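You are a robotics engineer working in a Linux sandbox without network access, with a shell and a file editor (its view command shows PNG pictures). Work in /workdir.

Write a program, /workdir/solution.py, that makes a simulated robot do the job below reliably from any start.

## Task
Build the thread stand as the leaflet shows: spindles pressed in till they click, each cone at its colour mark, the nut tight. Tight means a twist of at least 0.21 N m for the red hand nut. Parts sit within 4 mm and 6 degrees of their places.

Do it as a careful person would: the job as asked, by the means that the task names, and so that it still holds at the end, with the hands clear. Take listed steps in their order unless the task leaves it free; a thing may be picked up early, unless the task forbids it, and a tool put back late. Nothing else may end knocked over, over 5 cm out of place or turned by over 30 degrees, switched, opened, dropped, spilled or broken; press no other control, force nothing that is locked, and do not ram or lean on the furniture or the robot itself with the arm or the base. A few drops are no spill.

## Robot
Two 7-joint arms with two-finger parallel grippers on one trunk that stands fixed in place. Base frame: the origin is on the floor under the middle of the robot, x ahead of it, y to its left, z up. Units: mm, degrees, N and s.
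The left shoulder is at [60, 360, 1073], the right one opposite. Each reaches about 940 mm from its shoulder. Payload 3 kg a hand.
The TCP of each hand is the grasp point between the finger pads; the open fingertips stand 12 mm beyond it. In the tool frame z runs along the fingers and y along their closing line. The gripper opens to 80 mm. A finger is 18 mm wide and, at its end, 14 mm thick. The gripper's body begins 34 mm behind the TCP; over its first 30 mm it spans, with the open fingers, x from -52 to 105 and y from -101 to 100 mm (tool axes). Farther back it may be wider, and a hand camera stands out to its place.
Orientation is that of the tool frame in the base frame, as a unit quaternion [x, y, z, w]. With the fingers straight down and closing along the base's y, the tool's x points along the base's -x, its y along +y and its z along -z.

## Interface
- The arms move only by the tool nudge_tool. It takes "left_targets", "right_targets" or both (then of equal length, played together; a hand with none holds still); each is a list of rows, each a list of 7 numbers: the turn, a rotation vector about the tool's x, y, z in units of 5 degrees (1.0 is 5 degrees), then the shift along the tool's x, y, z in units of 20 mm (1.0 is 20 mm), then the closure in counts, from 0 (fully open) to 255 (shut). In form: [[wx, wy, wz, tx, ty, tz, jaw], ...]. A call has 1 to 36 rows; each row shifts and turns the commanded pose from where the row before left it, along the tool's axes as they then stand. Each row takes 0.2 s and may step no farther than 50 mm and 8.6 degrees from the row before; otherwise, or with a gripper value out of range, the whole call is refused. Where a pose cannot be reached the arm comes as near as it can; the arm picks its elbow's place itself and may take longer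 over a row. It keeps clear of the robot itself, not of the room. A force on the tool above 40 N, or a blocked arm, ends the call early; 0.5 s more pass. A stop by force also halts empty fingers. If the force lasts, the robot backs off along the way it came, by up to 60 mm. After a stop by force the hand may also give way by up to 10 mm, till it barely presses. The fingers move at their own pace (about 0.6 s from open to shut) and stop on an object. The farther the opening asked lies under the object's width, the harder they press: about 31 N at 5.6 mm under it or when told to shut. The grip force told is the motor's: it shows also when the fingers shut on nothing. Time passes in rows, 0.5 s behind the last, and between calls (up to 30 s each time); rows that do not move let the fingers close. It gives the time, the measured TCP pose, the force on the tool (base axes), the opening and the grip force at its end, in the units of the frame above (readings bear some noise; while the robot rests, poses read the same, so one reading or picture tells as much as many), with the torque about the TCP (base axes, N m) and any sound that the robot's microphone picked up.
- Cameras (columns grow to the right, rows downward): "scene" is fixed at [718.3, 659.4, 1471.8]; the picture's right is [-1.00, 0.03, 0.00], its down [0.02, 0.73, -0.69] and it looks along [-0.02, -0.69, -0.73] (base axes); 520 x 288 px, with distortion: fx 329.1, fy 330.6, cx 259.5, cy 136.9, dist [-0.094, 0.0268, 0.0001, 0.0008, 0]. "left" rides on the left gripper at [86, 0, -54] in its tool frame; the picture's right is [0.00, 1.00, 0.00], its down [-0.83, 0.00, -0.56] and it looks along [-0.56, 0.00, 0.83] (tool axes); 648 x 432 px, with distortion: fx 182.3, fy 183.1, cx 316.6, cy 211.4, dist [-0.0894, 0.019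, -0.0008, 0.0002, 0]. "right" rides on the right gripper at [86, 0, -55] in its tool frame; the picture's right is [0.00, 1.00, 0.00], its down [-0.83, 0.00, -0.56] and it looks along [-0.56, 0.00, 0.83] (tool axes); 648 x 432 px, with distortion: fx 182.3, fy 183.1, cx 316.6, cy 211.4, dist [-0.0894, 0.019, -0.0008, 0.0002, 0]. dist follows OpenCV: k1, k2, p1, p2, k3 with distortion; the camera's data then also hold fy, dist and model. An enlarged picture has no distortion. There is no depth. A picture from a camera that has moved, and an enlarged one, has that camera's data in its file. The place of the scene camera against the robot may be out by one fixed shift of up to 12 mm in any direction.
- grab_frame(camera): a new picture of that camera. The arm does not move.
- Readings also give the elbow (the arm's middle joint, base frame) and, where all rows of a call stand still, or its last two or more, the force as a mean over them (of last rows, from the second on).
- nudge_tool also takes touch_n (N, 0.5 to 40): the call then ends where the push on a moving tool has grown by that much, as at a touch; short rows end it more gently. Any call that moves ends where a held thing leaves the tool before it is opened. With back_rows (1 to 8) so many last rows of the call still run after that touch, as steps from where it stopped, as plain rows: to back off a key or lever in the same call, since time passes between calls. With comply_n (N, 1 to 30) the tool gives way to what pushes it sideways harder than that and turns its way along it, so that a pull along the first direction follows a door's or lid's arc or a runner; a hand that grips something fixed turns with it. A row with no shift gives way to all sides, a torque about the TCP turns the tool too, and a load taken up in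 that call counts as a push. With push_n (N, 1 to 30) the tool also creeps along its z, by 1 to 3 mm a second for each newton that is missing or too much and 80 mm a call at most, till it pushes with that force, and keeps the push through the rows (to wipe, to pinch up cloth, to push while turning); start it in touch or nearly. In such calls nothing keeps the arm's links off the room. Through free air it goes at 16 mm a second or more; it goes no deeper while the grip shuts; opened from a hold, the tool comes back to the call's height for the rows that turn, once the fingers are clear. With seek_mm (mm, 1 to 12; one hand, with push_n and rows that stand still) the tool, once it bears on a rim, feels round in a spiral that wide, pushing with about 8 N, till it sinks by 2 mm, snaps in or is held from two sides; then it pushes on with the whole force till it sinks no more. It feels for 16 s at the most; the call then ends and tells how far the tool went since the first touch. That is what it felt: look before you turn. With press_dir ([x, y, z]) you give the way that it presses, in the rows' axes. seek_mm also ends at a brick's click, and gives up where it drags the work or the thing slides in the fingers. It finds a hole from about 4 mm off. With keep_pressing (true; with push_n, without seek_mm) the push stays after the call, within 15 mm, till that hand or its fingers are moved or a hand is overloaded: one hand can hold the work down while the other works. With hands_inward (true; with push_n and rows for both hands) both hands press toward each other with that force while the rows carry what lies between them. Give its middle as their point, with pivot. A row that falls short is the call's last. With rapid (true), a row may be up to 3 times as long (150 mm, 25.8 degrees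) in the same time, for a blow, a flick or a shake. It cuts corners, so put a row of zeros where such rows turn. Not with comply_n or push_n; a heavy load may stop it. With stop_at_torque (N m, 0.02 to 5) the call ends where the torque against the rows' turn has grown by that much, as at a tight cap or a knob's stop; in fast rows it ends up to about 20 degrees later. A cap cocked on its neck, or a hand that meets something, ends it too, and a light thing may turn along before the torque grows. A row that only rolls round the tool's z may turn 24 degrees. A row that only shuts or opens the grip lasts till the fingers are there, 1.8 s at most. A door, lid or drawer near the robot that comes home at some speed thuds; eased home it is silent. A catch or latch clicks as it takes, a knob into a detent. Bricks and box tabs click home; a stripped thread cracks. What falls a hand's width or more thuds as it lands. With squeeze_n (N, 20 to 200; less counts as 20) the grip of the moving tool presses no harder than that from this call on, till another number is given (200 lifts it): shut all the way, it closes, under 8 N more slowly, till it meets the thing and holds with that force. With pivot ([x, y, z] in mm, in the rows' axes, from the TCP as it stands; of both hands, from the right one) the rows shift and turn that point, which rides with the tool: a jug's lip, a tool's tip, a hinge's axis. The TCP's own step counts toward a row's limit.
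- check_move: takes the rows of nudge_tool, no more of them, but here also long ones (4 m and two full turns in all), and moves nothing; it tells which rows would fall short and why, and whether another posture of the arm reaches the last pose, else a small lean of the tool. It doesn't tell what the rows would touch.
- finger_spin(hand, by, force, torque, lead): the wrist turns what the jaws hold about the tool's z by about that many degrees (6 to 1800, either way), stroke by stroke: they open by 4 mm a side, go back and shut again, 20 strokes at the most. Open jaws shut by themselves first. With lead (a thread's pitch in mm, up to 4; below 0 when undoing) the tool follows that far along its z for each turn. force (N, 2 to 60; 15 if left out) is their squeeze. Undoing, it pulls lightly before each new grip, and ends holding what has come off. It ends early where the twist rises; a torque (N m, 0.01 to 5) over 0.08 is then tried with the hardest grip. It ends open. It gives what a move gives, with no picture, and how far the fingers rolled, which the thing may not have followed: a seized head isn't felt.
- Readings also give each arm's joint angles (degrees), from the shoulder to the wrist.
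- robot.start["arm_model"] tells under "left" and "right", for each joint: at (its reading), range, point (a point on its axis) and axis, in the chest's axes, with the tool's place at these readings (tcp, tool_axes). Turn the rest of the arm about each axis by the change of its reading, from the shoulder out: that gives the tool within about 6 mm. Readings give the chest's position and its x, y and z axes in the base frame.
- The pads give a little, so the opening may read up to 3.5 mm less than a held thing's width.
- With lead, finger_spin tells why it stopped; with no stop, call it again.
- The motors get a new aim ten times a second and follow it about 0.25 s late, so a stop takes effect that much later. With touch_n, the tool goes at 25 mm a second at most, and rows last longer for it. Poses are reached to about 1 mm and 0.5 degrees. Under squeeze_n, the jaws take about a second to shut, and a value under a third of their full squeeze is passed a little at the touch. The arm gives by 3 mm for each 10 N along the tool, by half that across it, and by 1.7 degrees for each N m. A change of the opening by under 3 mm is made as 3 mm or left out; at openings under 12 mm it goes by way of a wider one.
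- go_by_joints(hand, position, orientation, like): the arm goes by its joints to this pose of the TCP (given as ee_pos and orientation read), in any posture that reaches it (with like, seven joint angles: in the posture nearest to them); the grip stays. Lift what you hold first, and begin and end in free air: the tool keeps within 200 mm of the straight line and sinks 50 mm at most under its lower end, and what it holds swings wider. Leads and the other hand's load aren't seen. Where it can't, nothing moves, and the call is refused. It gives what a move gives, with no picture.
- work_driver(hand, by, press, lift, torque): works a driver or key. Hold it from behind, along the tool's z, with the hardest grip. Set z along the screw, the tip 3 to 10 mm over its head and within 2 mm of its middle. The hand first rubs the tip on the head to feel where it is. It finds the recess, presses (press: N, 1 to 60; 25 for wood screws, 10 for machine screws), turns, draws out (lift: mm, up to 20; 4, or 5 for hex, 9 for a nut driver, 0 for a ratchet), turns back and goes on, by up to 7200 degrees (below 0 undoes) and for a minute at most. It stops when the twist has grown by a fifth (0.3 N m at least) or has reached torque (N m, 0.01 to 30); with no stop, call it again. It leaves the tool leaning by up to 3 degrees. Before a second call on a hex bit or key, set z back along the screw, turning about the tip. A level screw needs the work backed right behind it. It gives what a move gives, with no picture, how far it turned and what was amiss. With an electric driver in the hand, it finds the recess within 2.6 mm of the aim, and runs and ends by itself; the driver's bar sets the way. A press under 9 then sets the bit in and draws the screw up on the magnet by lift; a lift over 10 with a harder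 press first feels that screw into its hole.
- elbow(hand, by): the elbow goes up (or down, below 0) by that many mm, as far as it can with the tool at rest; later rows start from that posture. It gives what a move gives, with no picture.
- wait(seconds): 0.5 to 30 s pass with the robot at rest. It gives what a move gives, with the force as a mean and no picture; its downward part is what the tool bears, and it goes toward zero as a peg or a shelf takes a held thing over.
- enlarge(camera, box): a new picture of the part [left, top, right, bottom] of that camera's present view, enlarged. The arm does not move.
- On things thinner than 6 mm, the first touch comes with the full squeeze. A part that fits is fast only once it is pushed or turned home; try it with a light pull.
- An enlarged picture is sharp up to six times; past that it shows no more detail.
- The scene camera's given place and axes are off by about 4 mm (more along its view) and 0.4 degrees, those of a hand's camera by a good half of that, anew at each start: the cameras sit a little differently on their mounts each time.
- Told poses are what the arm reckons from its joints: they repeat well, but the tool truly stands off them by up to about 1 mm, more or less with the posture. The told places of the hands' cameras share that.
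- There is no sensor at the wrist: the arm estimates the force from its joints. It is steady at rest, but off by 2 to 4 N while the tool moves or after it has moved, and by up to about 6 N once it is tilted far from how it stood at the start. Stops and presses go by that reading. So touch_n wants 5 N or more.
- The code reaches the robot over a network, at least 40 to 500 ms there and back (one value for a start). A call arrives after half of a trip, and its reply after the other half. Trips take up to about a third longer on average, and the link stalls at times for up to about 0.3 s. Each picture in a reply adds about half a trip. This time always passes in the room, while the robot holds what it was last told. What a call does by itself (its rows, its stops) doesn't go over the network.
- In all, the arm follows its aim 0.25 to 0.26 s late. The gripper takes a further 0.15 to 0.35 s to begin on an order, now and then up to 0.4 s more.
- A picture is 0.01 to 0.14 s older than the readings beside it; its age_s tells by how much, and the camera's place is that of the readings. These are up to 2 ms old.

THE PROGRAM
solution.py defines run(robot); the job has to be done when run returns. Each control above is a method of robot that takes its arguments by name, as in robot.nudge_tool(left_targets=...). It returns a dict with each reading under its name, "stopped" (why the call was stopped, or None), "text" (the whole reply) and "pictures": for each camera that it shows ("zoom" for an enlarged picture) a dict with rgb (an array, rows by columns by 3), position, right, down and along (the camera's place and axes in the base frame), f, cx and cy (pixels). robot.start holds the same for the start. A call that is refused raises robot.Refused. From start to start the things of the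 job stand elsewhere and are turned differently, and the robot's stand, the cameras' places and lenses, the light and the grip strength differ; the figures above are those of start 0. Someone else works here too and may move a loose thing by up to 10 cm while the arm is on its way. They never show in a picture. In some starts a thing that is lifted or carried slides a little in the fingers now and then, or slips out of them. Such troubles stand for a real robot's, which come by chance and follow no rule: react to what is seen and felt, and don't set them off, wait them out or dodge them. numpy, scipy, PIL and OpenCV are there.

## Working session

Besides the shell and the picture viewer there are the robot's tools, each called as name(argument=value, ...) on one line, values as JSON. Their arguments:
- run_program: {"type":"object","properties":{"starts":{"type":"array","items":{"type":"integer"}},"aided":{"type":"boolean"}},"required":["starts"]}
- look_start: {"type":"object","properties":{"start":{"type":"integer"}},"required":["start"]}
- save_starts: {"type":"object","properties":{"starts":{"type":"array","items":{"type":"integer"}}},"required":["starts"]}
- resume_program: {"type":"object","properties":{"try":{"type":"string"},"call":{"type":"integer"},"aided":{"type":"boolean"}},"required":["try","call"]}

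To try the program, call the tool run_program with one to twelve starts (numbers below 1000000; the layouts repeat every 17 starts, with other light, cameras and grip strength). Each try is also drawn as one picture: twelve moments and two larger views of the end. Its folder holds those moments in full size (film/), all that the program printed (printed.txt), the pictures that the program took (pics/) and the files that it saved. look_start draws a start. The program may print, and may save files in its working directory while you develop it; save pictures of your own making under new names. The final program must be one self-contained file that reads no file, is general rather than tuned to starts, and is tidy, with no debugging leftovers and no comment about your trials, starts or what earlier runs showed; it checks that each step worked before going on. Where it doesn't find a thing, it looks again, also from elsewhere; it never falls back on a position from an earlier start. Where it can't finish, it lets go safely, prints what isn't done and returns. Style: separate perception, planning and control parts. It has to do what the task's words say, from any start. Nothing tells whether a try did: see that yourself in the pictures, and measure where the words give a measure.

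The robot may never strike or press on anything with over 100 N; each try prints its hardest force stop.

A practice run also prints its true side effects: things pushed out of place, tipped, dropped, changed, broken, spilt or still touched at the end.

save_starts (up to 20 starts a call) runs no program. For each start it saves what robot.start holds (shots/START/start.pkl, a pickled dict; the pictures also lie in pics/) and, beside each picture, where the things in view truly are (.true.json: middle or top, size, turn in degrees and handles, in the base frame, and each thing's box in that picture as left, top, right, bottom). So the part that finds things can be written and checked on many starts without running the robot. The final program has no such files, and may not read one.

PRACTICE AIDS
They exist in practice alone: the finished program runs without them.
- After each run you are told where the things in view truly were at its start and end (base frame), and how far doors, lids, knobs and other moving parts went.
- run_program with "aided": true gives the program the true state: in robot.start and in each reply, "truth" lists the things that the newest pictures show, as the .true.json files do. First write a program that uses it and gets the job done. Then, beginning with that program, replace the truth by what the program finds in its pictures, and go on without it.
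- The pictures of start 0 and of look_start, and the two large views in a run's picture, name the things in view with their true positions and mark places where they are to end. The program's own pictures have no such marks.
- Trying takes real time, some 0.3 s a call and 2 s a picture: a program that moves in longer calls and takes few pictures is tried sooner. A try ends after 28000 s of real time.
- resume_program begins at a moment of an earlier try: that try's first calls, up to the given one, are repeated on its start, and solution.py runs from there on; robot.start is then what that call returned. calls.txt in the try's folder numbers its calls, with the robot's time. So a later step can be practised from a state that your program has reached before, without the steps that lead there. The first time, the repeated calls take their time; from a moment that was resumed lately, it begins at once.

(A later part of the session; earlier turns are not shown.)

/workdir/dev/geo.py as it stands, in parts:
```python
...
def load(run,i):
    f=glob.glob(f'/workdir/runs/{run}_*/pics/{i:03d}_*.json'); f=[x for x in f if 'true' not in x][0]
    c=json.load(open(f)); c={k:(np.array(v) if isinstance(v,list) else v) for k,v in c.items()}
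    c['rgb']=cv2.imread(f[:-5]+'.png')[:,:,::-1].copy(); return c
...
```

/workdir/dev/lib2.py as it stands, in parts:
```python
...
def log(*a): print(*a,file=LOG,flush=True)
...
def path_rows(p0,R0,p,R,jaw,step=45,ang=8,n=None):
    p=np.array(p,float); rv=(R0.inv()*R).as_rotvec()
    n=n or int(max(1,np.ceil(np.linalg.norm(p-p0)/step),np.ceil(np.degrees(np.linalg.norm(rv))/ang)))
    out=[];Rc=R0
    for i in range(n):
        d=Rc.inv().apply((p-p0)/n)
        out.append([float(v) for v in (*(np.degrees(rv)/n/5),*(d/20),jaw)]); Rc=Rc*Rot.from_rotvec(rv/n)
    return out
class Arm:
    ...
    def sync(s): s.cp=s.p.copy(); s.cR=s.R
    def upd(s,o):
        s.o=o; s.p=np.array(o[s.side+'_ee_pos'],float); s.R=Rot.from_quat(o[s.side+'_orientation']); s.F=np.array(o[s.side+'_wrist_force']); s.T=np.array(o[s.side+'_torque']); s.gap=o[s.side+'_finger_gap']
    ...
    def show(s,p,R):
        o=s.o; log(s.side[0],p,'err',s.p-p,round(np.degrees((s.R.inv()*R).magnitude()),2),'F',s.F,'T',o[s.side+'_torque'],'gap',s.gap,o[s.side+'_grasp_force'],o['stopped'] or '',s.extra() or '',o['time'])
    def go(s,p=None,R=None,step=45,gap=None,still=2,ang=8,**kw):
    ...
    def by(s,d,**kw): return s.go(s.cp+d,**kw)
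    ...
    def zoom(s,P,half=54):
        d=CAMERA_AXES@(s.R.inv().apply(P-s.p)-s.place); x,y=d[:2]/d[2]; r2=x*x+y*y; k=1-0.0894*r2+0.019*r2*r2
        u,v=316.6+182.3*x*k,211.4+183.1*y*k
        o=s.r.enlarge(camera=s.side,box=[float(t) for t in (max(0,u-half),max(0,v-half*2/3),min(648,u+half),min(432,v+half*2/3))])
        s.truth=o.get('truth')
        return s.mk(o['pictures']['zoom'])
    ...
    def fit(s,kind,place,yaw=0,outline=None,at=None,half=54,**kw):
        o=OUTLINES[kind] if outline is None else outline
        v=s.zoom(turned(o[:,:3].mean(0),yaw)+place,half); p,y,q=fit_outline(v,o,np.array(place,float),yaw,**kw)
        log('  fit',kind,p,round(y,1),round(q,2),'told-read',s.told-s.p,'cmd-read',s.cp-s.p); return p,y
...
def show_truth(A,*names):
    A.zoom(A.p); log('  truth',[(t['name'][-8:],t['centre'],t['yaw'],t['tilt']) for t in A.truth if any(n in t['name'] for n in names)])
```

```bash
cd /workdir && cat dev/lib2.py && wc -l solution.py && tail -n 110 solution.py
```

```text
import pickle
np.set_printoptions(precision=1,suppress=True,linewidth=200)
Rot=Rotation
LOG=open('log.txt','w')
def log(*a): print(*a,file=LOG,flush=True)
def ori(yaw=0,lean=0):
    return Rot.from_euler('ZY',[yaw,-lean],degrees=True)*Rot.from_quat([1,0,0,0])
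def path_rows(p0,R0,p,R,jaw,step=45,ang=8,n=None):
    p=np.array(p,float); rv=(R0.inv()*R).as_rotvec()
    n=n or int(max(1,np.ceil(np.linalg.norm(p-p0)/step),np.ceil(np.degrees(np.linalg.norm(rv))/ang)))
    out=[];Rc=R0
    for i in range(n):
        d=Rc.inv().apply((p-p0)/n)
        out.append([float(v) for v in (*(np.degrees(rv)/n/5),*(d/20),jaw)]); Rc=Rc*Rot.from_rotvec(rv/n)
    return out
class Arm:
    def __init__(s,robot,side):
        s.r=robot; s.side=side; s.upd(robot.start); s.jaw=0; s.sync(); s.place=CAMERA_PLACE; s.roll=0; s.wood=0; s.n=0
    def sync(s): s.cp=s.p.copy(); s.cR=s.R
    def upd(s,o):
        s.o=o; s.p=np.array(o[s.side+'_ee_pos'],float); s.R=Rot.from_quat(o[s.side+'_orientation']); s.F=np.array(o[s.side+'_wrist_force']); s.T=np.array(o[s.side+'_torque']); s.gap=o[s.side+'_finger_gap']
    def extra(s):
        return [l for l in s.o['text'].split('\n') if not (l.startswith(('left','right','chest','time')) and ': ' in l and (l.split(': ')[1][:1] in '[-0123456789'))]
    def show(s,p,R):
        o=s.o; log(s.side[0],p,'err',s.p-p,round(np.degrees((s.R.inv()*R).magnitude()),2),'F',s.F,'T',o[s.side+'_torque'],'gap',s.gap,o[s.side+'_grasp_force'],o['stopped'] or '',s.extra() or '',o['time'])
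    def go(s,p=None,R=None,step=45,gap=None,still=2,ang=8,**kw):
        if gap is not None: s.jaw=float(np.clip(255*(1-gap/80),0,255))
        R=s.cR if R is None else R; p=s.cp if p is None else np.array(p,float)
        rows=path_rows(s.cp,s.cR,p,R,s.jaw,step,ang)+[[0,0,0,0,0,0,s.jaw]]*still
        if 'push_n' in kw: kw['press_dir']=[float(v) for v in s.cR.inv().apply([0,0,-1])]
        o=s.r.nudge_tool(**{s.side+'_targets':rows},**kw); s.upd(o); s.show(p,R)
        s.cp,s.cR=p,R
        if o['stopped'] or np.linalg.norm(s.p-p)>3 or 'push_n' in kw: s.sync()
        return o
    def by(s,d,**kw): return s.go(s.cp+d,**kw)
    def mk(s,p):
        ax=np.array([p['right'],p['down'],p['along']]); Rt=ax.T@CAMERA_AXES
        s.told=np.array(p['position'])-Rt@CAMERA_PLACE
        return View(p,s.p+Rt@s.place,Rot.from_rotvec(ax[2]*np.radians(s.roll)).apply(ax),s.wood)
    def wide(s): return s.mk(s.r.grab_frame(camera=s.side)['pictures'][s.side])
    def zoom(s,P,half=54):
        d=CAMERA_AXES@(s.R.inv().apply(P-s.p)-s.place); x,y=d[:2]/d[2]; r2=x*x+y*y; k=1-0.0894*r2+0.019*r2*r2
        u,v=316.6+182.3*x*k,211.4+183.1*y*k
        o=s.r.enlarge(camera=s.side,box=[float(t) for t in (max(0,u-half),max(0,v-half*2/3),min(648,u+half),min(432,v+half*2/3))])
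        s.truth=o.get('truth')
        return s.mk(o['pictures']['zoom'])
    def setup(s):
        sg=1 if s.side=='left' else -1
        s.go([580,sg*260,1040],ori(sg*90,0),still=0); s.go([620,sg*230,1020],ori(0,30),still=3)
        s.place,s.roll=calibrate_camera(s.r.enlarge(camera=s.side,box=[205,215,429,364])['pictures']['zoom'],80.0)
        v=s.wide(); s.wood=table_tone(v); v.tones-=s.wood; return v
    def fit(s,kind,place,yaw=0,outline=None,at=None,half=54,**kw):
        o=OUTLINES[kind] if outline is None else outline
        v=s.zoom(turned(o[:,:3].mean(0),yaw)+place,half); p,y,q=fit_outline(v,o,np.array(place,float),yaw,**kw)
        log('  fit',kind,p,round(y,1),round(q,2),'told-read',s.told-s.p,'cmd-read',s.cp-s.p); return p,y
def tr(robot,name):
    return [t for t in robot.start['truth'] if name in t['name']]
def show_truth(A,*names):
    A.zoom(A.p); log('  truth',[(t['name'][-8:],t['centre'],t['yaw'],t['tilt']) for t in A.truth if any(n in t['name'] for n in names)])
389 solution.py
    return best


import pickle
np.set_printoptions(precision=1,suppress=True,linewidth=200)
Rot=Rotation
LOG=open('log.txt','w')
def log(*a): print(*a,file=LOG,flush=True)
def ori(yaw=0,lean=0):
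    return Rot.from_euler('ZY',[yaw,-lean],degrees=True)*Rot.from_quat([1,0,0,0])
def path_rows(p0,R0,p,R,jaw,step=45,ang=8,n=None):
    p=np.array(p,float); rv=(R0.inv()*R).as_rotvec()
    n=n or int(max(1,np.ceil(np.linalg.norm(p-p0)/step),np.ceil(np.degrees(np.linalg.norm(rv))/ang)))
    out=[];Rc=R0
    for i in range(n):
        d=Rc.inv().apply((p-p0)/n)
        out.append([float(v) for v in (*(np.degrees(rv)/n/5),*(d/20),jaw)]); Rc=Rc*Rot.from_rotvec(rv/n)
    return out
class Arm:
    def __init__(s,robot,side):
        s.r=robot; s.side=side; s.upd(robot.start); s.jaw=0; s.sync(); s.place=CAMERA_PLACE; s.roll=0; s.wood=0; s.n=0
    def sync(s): s.cp=s.p.copy(); s.cR=s.R
    def upd(s,o):
        s.o=o; s.p=np.array(o[s.side+'_ee_pos'],float); s.R=Rot.from_quat(o[s.side+'_orientation']); s.F=np.array(o[s.side+'_wrist_force']); s.T=np.array(o[s.side+'_torque']); s.gap=o[s.side+'_finger_gap']
    def extra(s):
        return [l for l in s.o['text'].split('\n') if not (l.startswith(('left','right','chest','time')) and ': ' in l and (l.split(': ')[1][:1] in '[-0123456789'))]
    def show(s,p,R):
        o=s.o; log(s.side[0],p,'err',s.p-p,round(np.degrees((s.R.inv()*R).magnitude()),2),'F',s.F,'T',o[s.side+'_torque'],'gap',s.gap,o[s.side+'_grasp_force'],o['stopped'] or '',s.extra() or '',o['time'])
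    def go(s,p=None,R=None,step=45,gap=None,still=2,ang=8,**kw):
        if gap is not None: s.jaw=float(np.clip(255*(1-gap/80),0,255))
        R=s.cR if R is None else R; p=s.cp if p is None else np.array(p,float)
        rows=path_rows(s.cp,s.cR,p,R,s.jaw,step,ang)+[[0,0,0,0,0,0,s.jaw]]*still
        if 'push_n' in kw: kw['press_dir']=[float(v) for v in s.cR.inv().apply([0,0,-1])]
        o=s.r.nudge_tool(**{s.side+'_targets':rows},**kw); s.upd(o); s.show(p,R)
        s.cp,s.cR=p,R
        if o['stopped'] or np.linalg.norm(s.p-p)>3 or 'push_n' in kw: s.sync()
        return o
    def by(s,d,**kw): return s.go(s.cp+d,**kw)
    def mk(s,p):
        ax=np.array([p['right'],p['down'],p['along']]); Rt=ax.T@CAMERA_AXES
        s.told=np.array(p['position'])-Rt@CAMERA_PLACE
        return View(p,s.p+Rt@s.place,Rot.from_rotvec(ax[2]*np.radians(s.roll)).apply(ax),s.wood)
    def wide(s): return s.mk(s.r.grab_frame(camera=s.side)['pictures'][s.side])
    def zoom(s,P,half=54):
        d=CAMERA_AXES@(s.R.inv().apply(P-s.p)-s.place); x,y=d[:2]/d[2]; r2=x*x+y*y; k=1-0.0894*r2+0.019*r2*r2
        u,v=316.6+182.3*x*k,211.4+183.1*y*k
        o=s.r.enlarge(camera=s.side,box=[float(t) for t in (max(0,u-half),max(0,v-half*2/3),min(648,u+half),min(432,v+half*2/3))])
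        s.truth=o.get('truth')
        return s.mk(o['pictures']['zoom'])
    def setup(s):
        sg=1 if s.side=='left' else -1
        s.go([580,sg*260,1040],ori(sg*90,0),still=0); s.go([620,sg*230,1020],ori(0,30),still=3)
        s.place,s.roll=calibrate_camera(s.r.enlarge(camera=s.side,box=[205,215,429,364])['pictures']['zoom'],80.0)
        v=s.wide(); s.wood=table_tone(v); v.tones-=s.wood; return v
    def fit(s,kind,place,yaw=0,outline=None,at=None,half=54,**kw):
        o=OUTLINES[kind] if outline is None else outline
        v=s.zoom(turned(o[:,:3].mean(0),yaw)+place,half); p,y,q=fit_outline(v,o,np.array(place,float),yaw,**kw)
        log('  fit',kind,p,round(y,1),round(q,2),'told-read',s.told-s.p,'cmd-read',s.cp-s.p); return p,y
def tr(robot,name):
    return [t for t in robot.start['truth'] if name in t['name']]
def show_truth(A,*names):
    A.zoom(A.p); log('  truth',[(t['name'][-8:],t['centre'],t['yaw'],t['tilt']) for t in A.truth if any(n in t['name'] for n in names)])
def run(robot):
    L=Arm(robot,'left'); R=Arm(robot,'right'); vl=L.setup(); vr=R.setup()
    L.go([560,330,1020])
    b,by,_=spot_oblong(vr,'green',55,160,12,WORK_AREA); b,by,_=fit_outline(vr,OUTLINES['base'],b,by,5,3); log('base',b,by)
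    sp=sorted([p for p,s in spot(vr,PATTERNS['spindle'],745,WORK_AREA,least=0.85)],key=lambda p:-p[1]); log(sp)
    O=ori(15,40); s=sp[0]
    R.go(s+[-30,0,150],O,gap=30); R.go(s+[-35,0,115],still=3)
    s,_=R.fit('spindle',s)
    for d in ([0,10,0],[10,0,0],[0,0,10],[0,-10,0]):
        R.by(d,still=0); R.by(-np.array(d),still=3); R.fit('spindle',s)
    R.go(s+[0,0,115]); R.go(s+[0,0,88],step=5,touch_n=8); R.go(gap=0,still=0); R.go()
    R.zoom(s+[0,0,80])
    R.by([0,0,50],step=8); R.zoom(R.p); R.by([-80,0,10],step=20)
    t=b+turned([8,-124,0],by); O=ori(by+15,40)
    R.go(t+[0,0,150]-30*heading(by+15),O,step=25); R.go(t+[0,0,128]-30*heading(by+15),still=3)
    b2,_=R.fit('boss',b,by,boss_outline(-124)); t=b2+turned([8,-124,0],by)
    R.go(t+[0,0,124],still=3); R.zoom(R.p-[0,0,60])
    R.go(t+[0,0,95],step=2,touch_n=5); R.go()
    for i in range(4): R.by([0,0,-2.5],step=1)
    show_truth(R,'spindle','base')
    R.go(gap=30,still=0); R.by([-20,0,40],step=10)
    R.fit('spindle',t+[0,0,6],rise=6)
    pl=[p for p,s in spot(vr,PATTERNS['plate'],740,WORK_AREA,least=0.9)]; p=max(pl,key=lambda p:p[0]); O=ori(15,30)
    R.go(p+[-30,0,160],O,gap=70); R.go(p+[-20,0,70],still=3); p,_=R.fit('plate',p,half=70)
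    R.go(p+[0,0,30]); R.go(p+[0,0,10],step=2,touch_n=5); R.go(R.p+[0,0,2]); R.go(gap=0,still=0); R.by([0,0,30],step=10); hz=R.cp[2]-30-740
    q,_=R.fit('plate',R.p-[0,0,hz],half=80,rise=2); off=R.R.inv().apply(q-R.p); log('off',off)
    R.by([0,0,110],step=25); R.go(t+[0,0,135]-50*heading(15),step=25,still=3)
    s,_=R.fit('spindle',t+[0,0,6]); s[2]=740
    R.go(s+[0,0,112]-O.apply(off),still=3); R.zoom(R.p,80)
    R.go(s+[0,0,75]-O.apply(off),step=2,touch_n=5); R.go(); R.go(gap=64,still=0); R.by([0,0,50]-20*heading(15),step=10); show_truth(R,'plate','base','spindle')
    hs=[p for p,s in spot(vr,PATTERNS['holder'],740,WORK_AREA,least=0.7)]; p=min(hs,key=lambda p:p[1])
    R.go(p+[-20,0,150],gap=44); R.go(p+[-20,0,70],still=3); p,_=R.fit('holder',p)
    R.go(p+[0,0,55]); R.go(p+[0,0,26],step=3,touch_n=5); R.go(gap=0,still=0); R.by([0,0,30],step=10)
    q,_=R.fit('holder',R.p-[0,0,26],rise=2); off=R.R.inv().apply(q-R.p); log('off',off)
    R.by([0,0,110],step=25); R.go(t+[0,0,145]-40*heading(15),step=25,still=3)
    s,_=R.fit('spindle',t+[0,0,6]); s[2]=740
    R.go(s+[0,0,112]-O.apply(off),still=3); R.zoom(R.p,80)
    R.go(s+[0,0,55]-O.apply(off),step=2,touch_n=5); R.go(); R.go(gap=40,still=0); R.by([0,0,70]-20*heading(15),step=10); show_truth(R,'holder','base')
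    c=spot(vl,PATTERNS['yellow'],740,WORK_AREA)[0][0]; O=ori(40,40)
    R.go([700,0,980],O,gap=60); R.go(c+[0,0,150]-25*heading(40),still=3); c,_=R.fit('cone',c,reach=6)
    R.go(c+[0,0,125]); R.go(c+[0,0,88],step=3,touch_n=5); R.go(gap=0,still=0); R.by([0,0,30],step=10)
    q,_=R.fit('cone',R.p-[0,0,88],rise=3); off=R.R.inv().apply(q-R.p); log('off',off)
    R.by([0,0,100],step=25); O=ori(15,40); R.go(s+[0,0,112]-O.apply(off),O,step=25,still=3); R.zoom(R.p,80)
    R.go(s+[0,0,35]-O.apply(off),step=3,touch_n=5); R.go(); R.go(gap=55,still=0); R.by([0,0,50]-20*heading(15),step=10); show_truth(R,'yellow','base')
    # how hard is the base to shift
    R.go(b+[-20,-88,230],ori(20,30),gap=0); R.go(b+[-75,0,120]); R.go(b+[-70,0,20],step=10)
    for i in range(5): R.by([3,0,0],step=1)
    R.by([-10,0,80]); show_truth(R,'base')
```

```bash
cd /workdir && ls runs/009_start0/pics | grep png | tr '\n' ' ' && cat dev/mont.py && cat runs/009_start0/printed.txt | head -30; cat dev/geo.py
```

```text
000_left.png 000_right.png 000_scene.png 004_zoom.png 005_left.png 009_zoom.png 010_right.png 015_zoom.png 018_zoom.png 022_zoom.png 025_zoom.png 029_zoom.png 035_zoom.png 038_zoom.png 043_zoom.png 045_zoom.png 054_zoom.png 057_zoom.png 061_zoom.png 068_zoom.png 072_zoom.png 074_zoom.png 080_zoom.png 084_zoom.png 091_zoom.png 094_zoom.png 097_zoom.png 103_zoom.png 106_zoom.png 113_zoom.png 116_zoom.png 122_zoom.png 134_zoom.png import sys,cv2,numpy as np,glob,os
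# usage: mont.py run cols [rot] ids...
run=glob.glob(f'runs/{sys.argv[1]}_*')[0]; cols=int(sys.argv[2]); ids=sys.argv[3:]
W=int(os.environ.get('W',648)); H=W*2//3
fs=[f for f in sorted(glob.glob(run+'/pics/*.png')) if not os.path.basename(f).startswith('000')]
if ids: fs=[f for f in fs if str(int(os.path.basename(f).split('_')[0])) in ids]
ims=[]
for f in fs:
    i=cv2.resize(cv2.imread(f),(W,H),interpolation=cv2.INTER_AREA); cv2.putText(i,os.path.basename(f)[:-4],(3,14),0,0.5,(0,255,255),1); ims.append(i)
while len(ims)%cols: ims.append(np.zeros_like(ims[0]))
cv2.imwrite('tmp/m.png',np.vstack([np.hstack(ims[i:i+cols]) for i in range(0,len(ims),cols)]))
print([os.path.basename(f) for f in fs])
import json,glob,numpy as np,cv2
def load(run,i):
    f=glob.glob(f'/workdir/runs/{run}_*/pics/{i:03d}_*.json'); f=[x for x in f if 'true' not in x][0]
    c=json.load(open(f)); c={k:(np.array(v) if isinstance(v,list) else v) for k,v in c.items()}
    c['rgb']=cv2.imread(f[:-5]+'.png')[:,:,::-1].copy(); return c
def ray(c,u,v):
    x=(u-c['cx'])/c['f']; y=(v-c['cy'])/c.get('fy',c['f'])
    if 'dist' in c:
        K=np.array([[c['f'],0,c['cx']],[0,c['fy'],c['cy']],[0,0,1.]])
        x,y=cv2.undistortPointsIter(np.array([[[u,v]]],float),K,np.array(c['dist'],float),None,None,(3,50,1e-8)).ravel()
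    return c['along']+x*c['right']+y*c['down']
def hit(c,u,v,val,ax=2):
    d=ray(c,u,v); return c['position']+d*(val-c['position'][ax])/d[ax]
def tri(obs):
    A=np.zeros((3,3));b=np.zeros(3)
    for c,u,v in obs:
        d=ray(c,u,v); d/=np.linalg.norm(d); M=np.eye(3)-np.outer(d,d); A+=M;b+=M@c['position']
    return np.linalg.solve(A,b)
def top(c,z,x0,x1,y0,y1,res):
    xs=np.arange(x1,x0,-res); ys=np.arange(y1,y0,-res); X,Y=np.meshgrid(xs,ys,indexing='ij')
    D=np.stack([X,Y,np.full_like(X,z)],-1)-c['position']; w=D@c['along']; x=D@c['right']/w; y=D@c['down']/w
    if 'dist' in c:
        k1,k2,p1,p2,_=c['dist']; r2=x*x+y*y; k=1+k1*r2+k2*r2*r2
        x,y=x*k+2*p1*x*y+p2*(r2+2*x*x), y*k+p1*(r2+2*y*y)+2*p2*x*y
    return cv2.remap(c['rgb'],(c['cx']+c['f']*x).astype('f4'),(c['cy']+c.get('fy',c['f'])*y).astype('f4'),cv2.INTER_CUBIC)
```

View /workdir/runs/009_start0/film.png

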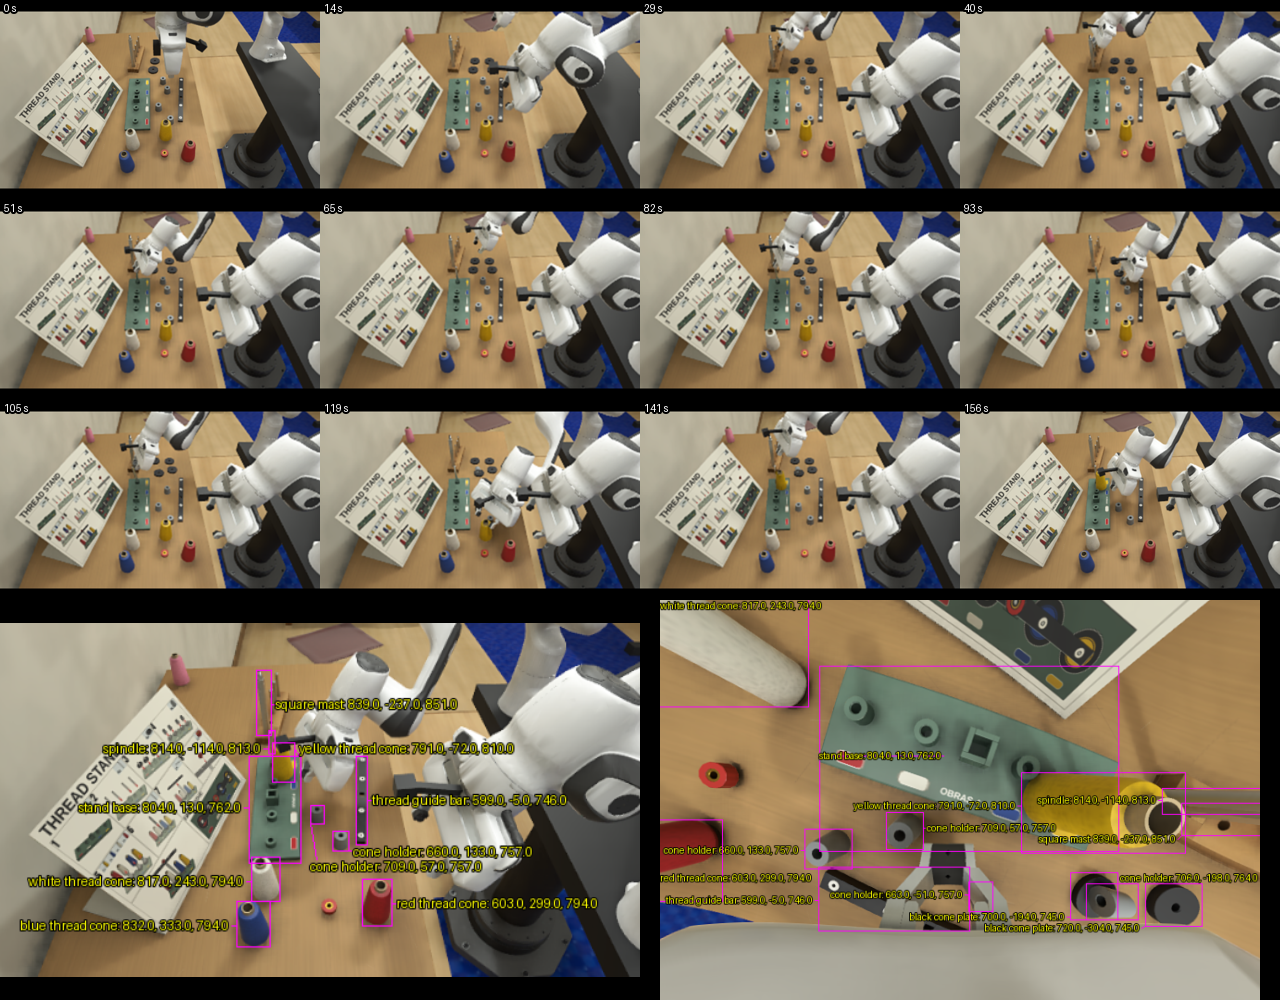

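```bash
cd /workdir && python3 -c "
import pickle,numpy as np
s=pickle.load(open('shots/0/start.pkl','rb'))
print([k for k in s])
for side in ('left','right'):
    m=s['arm_model'][side]; print(side,type(m))
    if isinstance(m,dict):
        for k,v in m.items():
            if isinstance(v,list) and isinstance(v[0],dict):
                for j in v: print('  ',j)
            else: print(' ',k,v)
    else: print(m)
"; W=432 python3 dev/mont.py 009 3 29 35 38 43 45 57 84 91 94 113 116 122; ls dev
```

```text
['stopped', 'text', 'time', 'left_ee_pos', 'left_orientation', 'left_wrist_force', 'left_torque', 'left_finger_gap', 'left_grasp_force', 'left_joint angles', 'left_elbow', 'right_ee_pos', 'right_orientation', 'right_wrist_force', 'right_torque', 'right_finger_gap', 'right_grasp_force', 'right_joint angles', 'right_elbow', 'chest position', 'chest axes', 'pictures', 'arm_model']
left <class 'dict'>
  at [13.59, 17.84, 7.25, 95.6, -2.46, 66.75, 21.46]
  range [[-164.0, 164.0], [-99.0, 99.0], [-164.0, 164.0], [6.0, 174.0], [-164.0, 164.0], [-33.0, 179.0], [-209.0, 119.0]]
  point [[60.0, 360.0, 0.0], [60.0, 360.0, 0.0], [154.1, 337.3, 300.8], [227.4, 308.8, 275.7], [587.3, 171.2, 199.7], [587.3, 171.2, 199.7], [669.1, 139.0, 92.7]]
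  axis [[0.0, 0.0, -1.0], [0.2349, 0.972, 0.0], [-0.2977, 0.072, -0.9519], [0.3499, 0.936, -0.0387], [-0.855, 0.3359, 0.3952], [0.366, 0.9306, 0.0007], [0.0002, -0.0008, 1.0]]
  slides [False, False, False, False, False, False, False]
  tcp [669.1, 139.1, -7.3]
  tool_axes [[-1.0, 0.0002, 0.0002], [0.0002, 1.0, 0.0008], [-0.0002, 0.0008, -1.0]]
right <class 'dict'>
  at [5.42, -18.14, 4.58, 149.08, 1.89, 49.05, 8.53]
  range [[-164.0, 164.0], [-99.0, 99.0], [-164.0, 164.0], [6.0, 174.0], [-164.0, 164.0], [-33.0, 179.0], [-209.0, 119.0]]
  point [[60.0, -360.0, 0.0], [60.0, -360.0, 0.0], [-38.0, -369.3, 300.3], [39.2, -355.4, 325.9], [379.0, -301.6, 136.3], [379.0, -301.6, 136.3], [466.0, -288.6, 29.3]]
  axis [[0.0, 0.0, 1.0], [-0.0944, 0.9955, 0.0], [-0.31, -0.0294, 0.9503], [-0.1697, 0.9852, -0.0249], [0.7466, 0.112, -0.6557], [-0.1484, 0.9889, 0.0], [-0.0005, -0.0001, -1.0]]
  slides [False, False, False, False, False, False, False]
  tcp [465.9, -288.6, -70.7]
  tool_axes [[-1.0, 0.0, 0.0005], [0.0, 1.0, -0.0001], [-0.0005, -0.0001, -1.0]]
['029_zoom.png', '035_zoom.png', '038_zoom.png', '043_zoom.png', '045_zoom.png', '057_zoom.png', '084_zoom.png', '091_zoom.png', '094_zoom.png', '113_zoom.png', '116_zoom.png', '122_zoom.png']
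cal.py
chroma.py
fing.py
geo.py
lib0.py
lib1.py
lib2.py
mont.py
survey.py
t_survey.py
```

View /workdir/tmp/m.png

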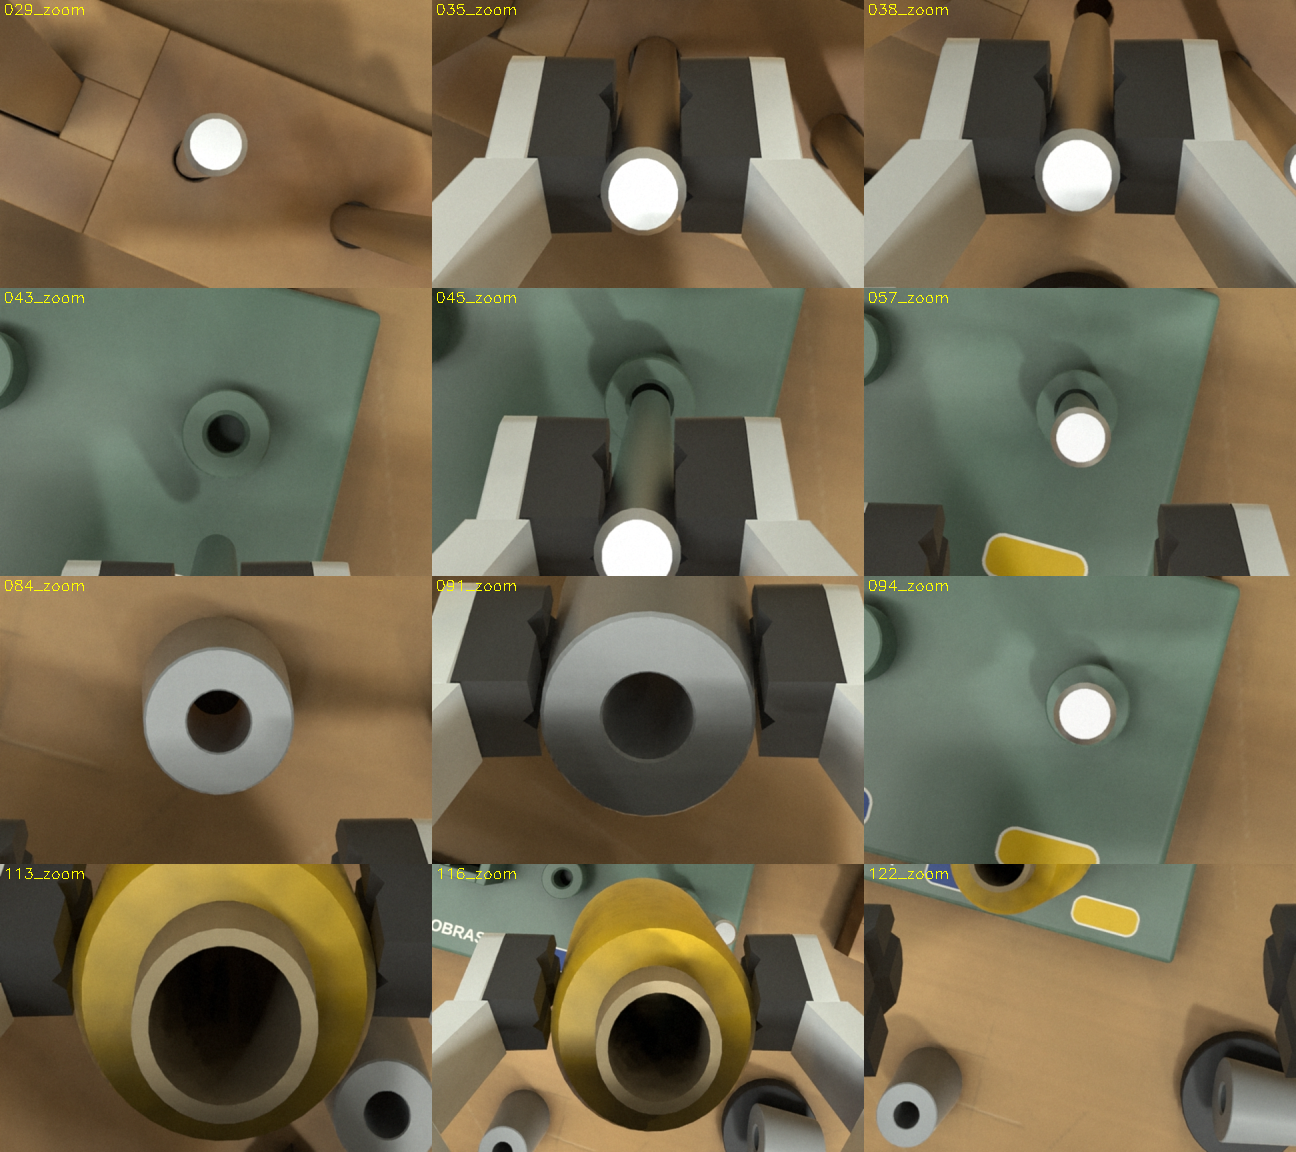

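```bash
cd /workdir && sed -n 30,52p runs/009_start0/calls.txt | cut -c1-150; grep -m1 -o "stopped in row 9.*" runs/009_start0/log.txt;  grep -m1 -o "stopped in row 4 (right hand): the force on the tool passed.*" runs/009_start0/log.txt
```

```text
30 39.7 s nudge_tool
31 39.8 s enlarge
32 42.0 s nudge_tool
33 44.4 s nudge_tool
34 45.8 s nudge_tool
35 46.0 s enlarge
36 47.5 s nudge_tool
37 47.7 s enlarge
38 50.2 s nudge_tool
39 51.4 s nudge_tool
40 53.1 s nudge_tool
41 54.7 s nudge_tool
42 56.3 s nudge_tool
43 58.0 s nudge_tool
44 58.1 s enlarge
45 60.1 s nudge_tool
46 62.1 s nudge_tool
47 62.2 s enlarge
48 64.5 s nudge_tool
49 66.4 s nudge_tool
50 66.5 s enlarge
51 67.9 s nudge_tool
52 69.6 s nudge_tool
stopped in row 9 (right hand): the force on the tool changed by as much as was asked; the commanded pose now lies on the row's line, as far along as the tool got ["stopped in row 9 (right hand): the force on the tool changed by as much as was asked; the commanded pose now lies on the row's line, as far along as the tool got"] 50.2
stopped in row 4 (right hand): the force on the tool passed its limit at 40 N (the readings are from after the stop); the commanded pose is now the measured one ['stops so far: 1, the hardest at 40 N', 'stopped in row 4 (right hand): the force on the tool passed its limit at 40 N (the readings are from after the stop); the commanded pose is now the measured one'] 152.8
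```

```bash
cd /workdir && cat > dev/e1.py <<'EOF'
def run(robot):
    R=Arm(robot,'right'); R.jaw=255
    log(robot.start['right_joint angles'])
    for i in range(14):
        R.cp=R.cp+[0,0,0]
        p=R.cp+[0,0,-2.0]
        rows=path_rows(R.cp,R.cR,p,R.cR,255,1)+[[0,0,0,0,0,0,255]]*2
        o=robot.nudge_tool(right_targets=rows); R.upd(o); R.show(p,R.cR); R.cp=p
        if o['stopped'] or R.F[2]>30: break
    show_truth(R,'spindle','base')
    R.sync()
    R.by([0,0,R.F[2]*0.3],step=2); R.zoom(R.p-[0,0,30])
    R.by([0,0,4],step=1)
    show_truth(R,'spindle','base')
    R.by([0,0,-4],step=1)
    R.go(gap=30,still=0); R.by([-20,0,40],step=10)
    R.fit('spindle',np.array([811,-111,750.]),rise=10)
    for rows in ([[0,0,0,0,0,-10,0]],[[0,0,0,0,0,10,0]],[[0,0,20,0,0,-10,0]],[[0,0,-20,0,0,-10,0]]):
        o=robot.check_move(right_targets=rows); log({k:v for k,v in o.items() if k not in('pictures','truth')})
EOF
cat src/a_head.py src/b_see.py dev/lib2.py dev/e1.py > solution.py
```

```text
(no output)
```

resume_program(try="009_start0", call=39, aided=true)

```text
start 0: the program ran to its end; ended at 83 s after 27 calls; force stops 0; side effects: none; picture: runs/010_start0/film.png
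truly, at the start (base frame, mm): stand base middle [803.0, 13.0, 762.0], turned -90.0 degrees; black cone plate middle [626.0, -218.0, 745.0], turned -85.0 degrees; cone holder middle [660.0, 133.0, 757.0], turned -86.0 degrees; red thread cone middle [603.0, 299.0, 794.0], turned -64.0 degrees; black cone plate middle [636.0, -297.0, 745.0], turned -88.0 degrees; cone holder middle [709.0, 57.0, 757.0], turned -94.0 degrees; white thread cone middle [817.0, 243.0, 794.0], turned -86.0 degrees; black cone plate middle [732.0, -222.0, 745.0], turned -82.0 degrees; cone holder middle [663.0, -51.0, 757.0], turned -113.0 degrees; blue thread cone middle [832.0, 333.0, 794.0], turned -119.0 degrees; black cone plate middle [720.0, -304.0, 745.0], turned -96.0 degrees; cone holder middle [681.0, -120.0, 757.0], turned -111.0 degrees; yellow thread cone middle [684.0, 206.0, 794.0], turned -89.0 degrees; square mast middle [839.0, -237.0, 851.0], turned -98.0 degrees; thread guide bar middle [599.0, -5.0, 746.0], turned -97.0 degrees; spindle middle [833.0, -281.0, 795.0], turned -98.0 degrees
truly, at the end (base frame, mm): stand base middle [803.0, 13.0, 762.0], turned -90.0 degrees; black cone plate middle [626.0, -218.0, 745.0], turned -85.0 degrees; cone holder middle [660.0, 133.0, 757.0], turned -86.0 degrees; red thread cone middle [603.0, 299.0, 794.0], turned -64.0 degrees; black cone plate middle [636.0, -297.0, 745.0], turned -88.0 degrees; cone holder middle [709.0, 57.0, 757.0], turned -94.0 degrees; white thread cone middle [817.0, 243.0, 794.0], turned -86.0 degrees; black cone plate middle [732.0, -222.0, 745.0], turned -82.0 degrees; cone holder middle [663.0, -51.0, 757.0], turned -113.0 degrees; blue thread cone middle [832.0, 333.0, 794.0], turned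 -119.0 degrees; black cone plate middle [720.0, -304.0, 745.0], turned -96.0 degrees; cone holder middle [681.0, -120.0, 757.0], turned -111.0 degrees; yellow thread cone middle [684.0, 206.0, 794.0], turned -89.0 degrees; square mast middle [839.0, -237.0, 851.0], turned -98.0 degrees; thread guide bar middle [599.0, -5.0, 746.0], turned -97.0 degrees; spindle middle [812.0, -111.0, 806.0], turned -97.0 degrees
```

```bash
cd /workdir && cut -c1-420 runs/010_start0/log.txt; W=432 python3 dev/mont.py 010 3
```

```text
[20.3, 50.1, -4.1, 92.8, -12.5, -2.7, -163.4]
r [ 811.2 -110.7  850. ] err [-0.1  0.   2. ] 0.11 F [ 0.  -0.4  2.2] T [0.09, -0.13, 0.11] gap 9.2 31.0   52.9
r [ 811.2 -110.7  848. ] err [-0.2  0.   1.8] 0.11 F [-0.7 -0.1  3.7] T [0.05, -0.13, 0.05] gap 9.2 30.6   54.3
r [ 811.2 -110.7  846. ] err [ 0.  -0.1  3.1] 0.11 F [-1.5 -0.4  5.9] T [0.03, -0.06, 0.06] gap 9.2 30.9   55.7
r [ 811.2 -110.7  844. ] err [0.1 0.  4.7] 0.11 F [-1.9 -0.5  7.2] T [0.01, -0.03, 0.06] gap 9.2 31.3   57.2
r [ 811.2 -110.7  842. ] err [0.2 0.2 6.1] 0.2 F [-2.5 -0.7  8.9] T [-0.01, 0.01, 0.05] gap 9.2 31.5   58.6
r [ 811.2 -110.7  840. ] err [0.1 0.3 7.4] 0.25 F [-2.8 -0.5 10.3] T [-0.07, 0.06, 0.01] gap 9.2 30.7   60.1
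r [ 811.2 -110.7  838. ] err [0.4 0.5 9. ] 0.25 F [-3.  -0.7 11.6] T [-0.07, 0.07, 0.01] gap 9.2 31.2   61.5
r [ 811.2 -110.7  836. ] err [0.8 0.4 7.2] 0.3 F [-2.6 -0.9  9.6] T [-0.02, 0.22, 0.01] gap 9.2 31.0  ['heard: snap'] 63.0
r [ 811.2 -110.7  834. ] err [0.9 0.4 9.1] 0.38 F [-3.4 -0.4 11. ] T [-0.06, 0.02, -0.08] gap 9.2 30.3   64.4
r [ 811.2 -110.7  832. ] err [ 0.8  0.2 11.1] 0.66 F [-1.6 -0.1 13.6] T [0.0, 0.13, -0.06] gap 9.2 31.2   65.8
r [ 811.2 -110.7  830. ] err [ 1.8  0.7 12.9] 0.63 F [-4.  -0.6 17.5] T [0.03, -0.11, -0.1] gap 9.2 31.2   67.3
r [ 811.2 -110.7  828. ] err [ 2.1  0.6 14.9] 0.76 F [-3.9 -0.6 20.2] T [0.04, -0.1, -0.1] gap 9.2 31.1   68.7
r [ 811.2 -110.7  826. ] err [ 2.6  0.7 16.7] 0.9 F [-3.3 -0.8 22.8] T [0.1, -0.27, -0.03] gap 9.2 31.1   70.2
r [ 811.2 -110.7  824. ] err [ 2.6  0.7 18.7] 1.11 F [-3.6 -0.8 25.4] T [0.1, -0.25, -0.03] gap 9.2 30.6   71.6
  truth [('and base', [803.0, 13.0, 762.0], -90.0, 0), ('spindle', [813.0, -110.0, 806.0], -97.0, 2)]
r [ 813.8 -110.   850.3] err [ 0.1 -0.1 -7.7] 0.11 F [-1.2  0.4 15.2] T [0.16, -0.46, -0.04] gap 9.2 30.7   73.7
r [ 813.9 -110.1  846.6] err [-0.3 -0.2 -3.9] 0.11 F [-0.4  0.3  9.1] T [0.23, -0.39, -0.1] gap 9.2 31.3   75.8
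  truth [('and base', [803.0, 13.0, 762.0], -90.0, 0), ('spindle', [813.0, -111.0, 806.0], -97.0, 2)]
r [ 813.6 -110.3  838.7] err [0.2 0.3 4. ] 0.4 F [-2.5 -2.8 13.5] T [0.28, -0.28, 0.11] gap 9.2 31.4   77.9
r [ 813.8 -110.   842.7] err [-0.2 -0.1 -0.1] 0.16 F [-1.1 -1.2 -2.1] T [0.22, -0.23, 0.09] gap 30.3 0.0   80.2
r [ 793.8 -110.   882.7] err [ -1.   -0.4 -10.5] 0.42 F [-0.9  0.1 -1.5] T [0.03, -0.29, -0.11] gap 30.3 0.0   82.2
  fit spindle [ 812.  -107.7  755.3] 0.0 0.74 told-read [ 0.7 -0.1 -0.8] cmd-read [0. 0. 0.]
{'stopped': None, 'text': 'every row is in reach', 'every row is in reach': ''}
{'stopped': None, 'text': 'right hand would fall short: row 1 (row 1: the arm is stretched; short by 31.0 mm and 0.0 degrees; no clear posture reaches the last pose from here)', 'right hand would fall short': 'row 1 (row 1: the arm is stretched; short by 31.0 mm and 0.0 degrees; no clear posture reaches the last pose from here)'}
{'stopped': None, 'text': 'every row is in reach', 'every row is in reach': ''}
{'stopped': None, 'text': 'right hand would fall short: row 1 (row 1: joint 7 at its end (1 is at the shoulder); short by 12.0 mm and 6.0 degrees; another posture of the arm reaches the last pose)', 'right hand would fall short': 'row 1 (row 1: joint 7 at its end (1 is at the shoulder); short by 12.0 mm and 6.0 degrees; another posture of the arm reaches the last pose)'}
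['067_zoom.png', '069_zoom.png', '072_zoom.png', '077_zoom.png']
```

View /workdir/tmp/m.png

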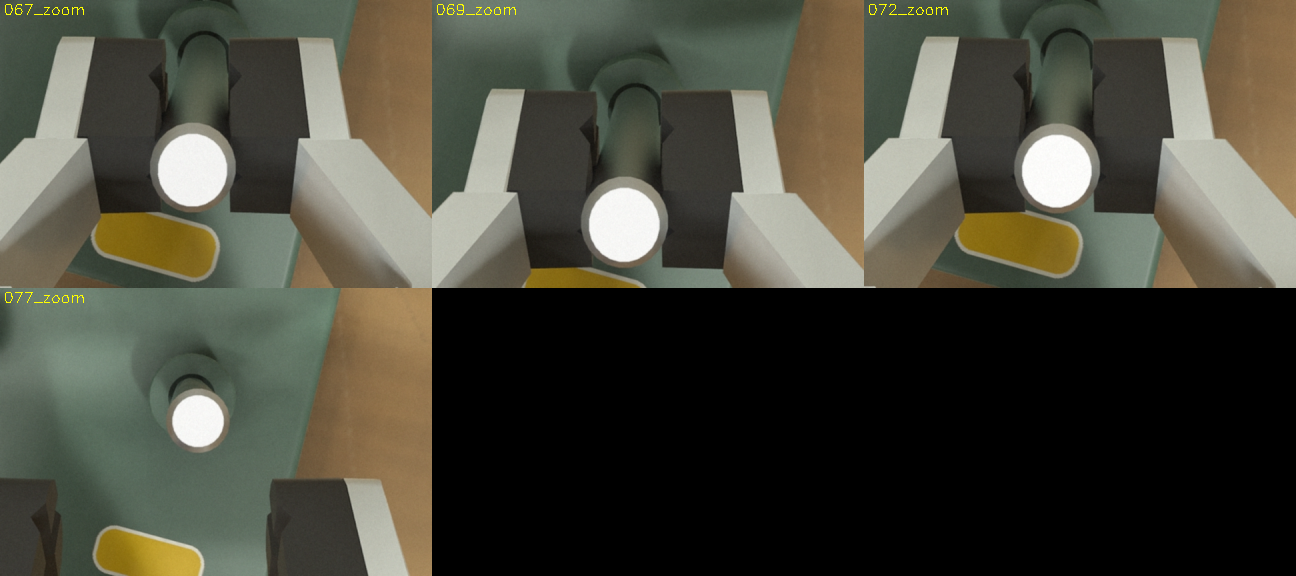

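```bash
cd /workdir && ls runs/010_start0/pics | tail -8; cat runs/010_start0/pics/077_zoom.json | head -c 900; echo; cat runs/010_start0/pics/077_zoom.true.json 2>/dev/null | head -c 1500; grep -h -o "joint.*" runs/009_start0/printed.txt | head
```

```text
067_zoom.json
067_zoom.png
069_zoom.json
069_zoom.png
072_zoom.json
072_zoom.png
077_zoom.json
077_zoom.png
{"position": [823.0, -103.0, 968.0], "right": [0.2562, -0.9666, -0.0037], "down": [-0.9616, -0.2546, -0.1023], "along": [0.0979, 0.0298, -0.9948], "f": 1068.1, "cx": 273.9, "cy": -16.0, "age_s": 0.044}
```

```bash
cd /workdir
sed -n 1,40p dev/t_survey.py
```

```text
import glob,pickle,time,sys
exec(open('src/a_head.py').read()+open('src/b_see.py').read())
np.set_printoptions(precision=1,suppress=True,linewidth=220)
from collections import defaultdict
NM={'plate':'plate','holder':'holder','spindle':'spindle','mast':'mast','red':'red t','white':'white','blue':'blue','yellow':'yellow','nut':'nut'}
ST=defaultdict(list)
for f in sorted(glob.glob('runs/00[78]*/data.pkl')):
    d=pickle.load(open(f,'rb')); mount={s:calibrate_camera(d[s+'_fing']['pic'],80.0) for s in ('left','right')}; wood={}
    for k,s in (('left_wide','left'),('mid_wide','left'),('right_wide','right'),('rack_wide','right')):
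        e=d[k]; p=e['pic']; ax=np.array([p['right'],p['down'],p['along']]); Rt=ax.T@CAMERA_AXES
        ax=Rotation.from_rotvec(ax[2]*np.radians(mount[s][1])).apply(ax)
        org=np.array(e['pos'])+Rt@mount[s][0]
        if s not in wood: wood[s]=table_tone(View(p,org,ax))
        v=View(p,org,ax,wood[s]); t0=time.time(); E=[]
        for kind,pat in PATTERNS.items():
            foot=TABLE+(5 if kind in('spindle','mast') else 0)
            tr=[np.array(t['centre']) for t in d['truth'] if NM[kind] in t['name']]
            if kind=='spindle':
                m=[np.array(t['centre']) for t in d['truth'] if 'mast' in t['name']][0]; yw=[t['yaw'] for t in d['truth'] if 'mast' in t['name']][0]; tr=[m+heading(yw)*45*i for i in (1,2,3,4)]
            fs=spot(v,pat,foot,WORK_AREA,least=0.25); hit=set()
            for pl,sc in fs:
                ds=[apart(pl,t) for t in tr]
                p2,_,q=fit_outline(v,OUTLINES.get(kind,OUTLINES['cone']),pl)
                if ds and min(ds)<8:
                    hit.add(np.argmin(ds)); ST[kind,'ok'].append((sc,q)); 
                    if kind in('plate','holder'): E.append((p2-tr[np.argmin(ds)])[:2])
                else: ST[kind,'false'].append((sc,q))
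            for i,t in enumerate(tr):
                if i not in hit and apart(t,v.origin)<(v.origin[2]-t[2]*2+740)*0.9 and v.shows(t) : ST[kind,'miss'].append((0,0))
        for kind,a in (('base',('green',55,160,12)),('bar',('black',11,140,12))):
            pl,yw,sc=spot_oblong(v,*a,WORK_AREA); t=[t for t in d['truth'] if kind in t['name']][0]
            p2,y2,q=fit_outline(v,OUTLINES[kind],pl,yw,5,3)
            ST[kind,'ok' if apart(p2,t['centre'])<6 else 'false'].append((sc,q))
        if k in('left_wide','right_wide'): print(f[5:16],k,np.median(E,0),np.std(E,0),round(time.time()-t0,1))
for k,v in sorted(ST.items()):
    v=np.array(v); print(k,len(v),'score',np.percentile(v[:,0],[0,10,50,90,100]).round(2).tolist(),'q',np.percentile(v[:,1],[0,10,50,90,100]).round(2).tolist())
```

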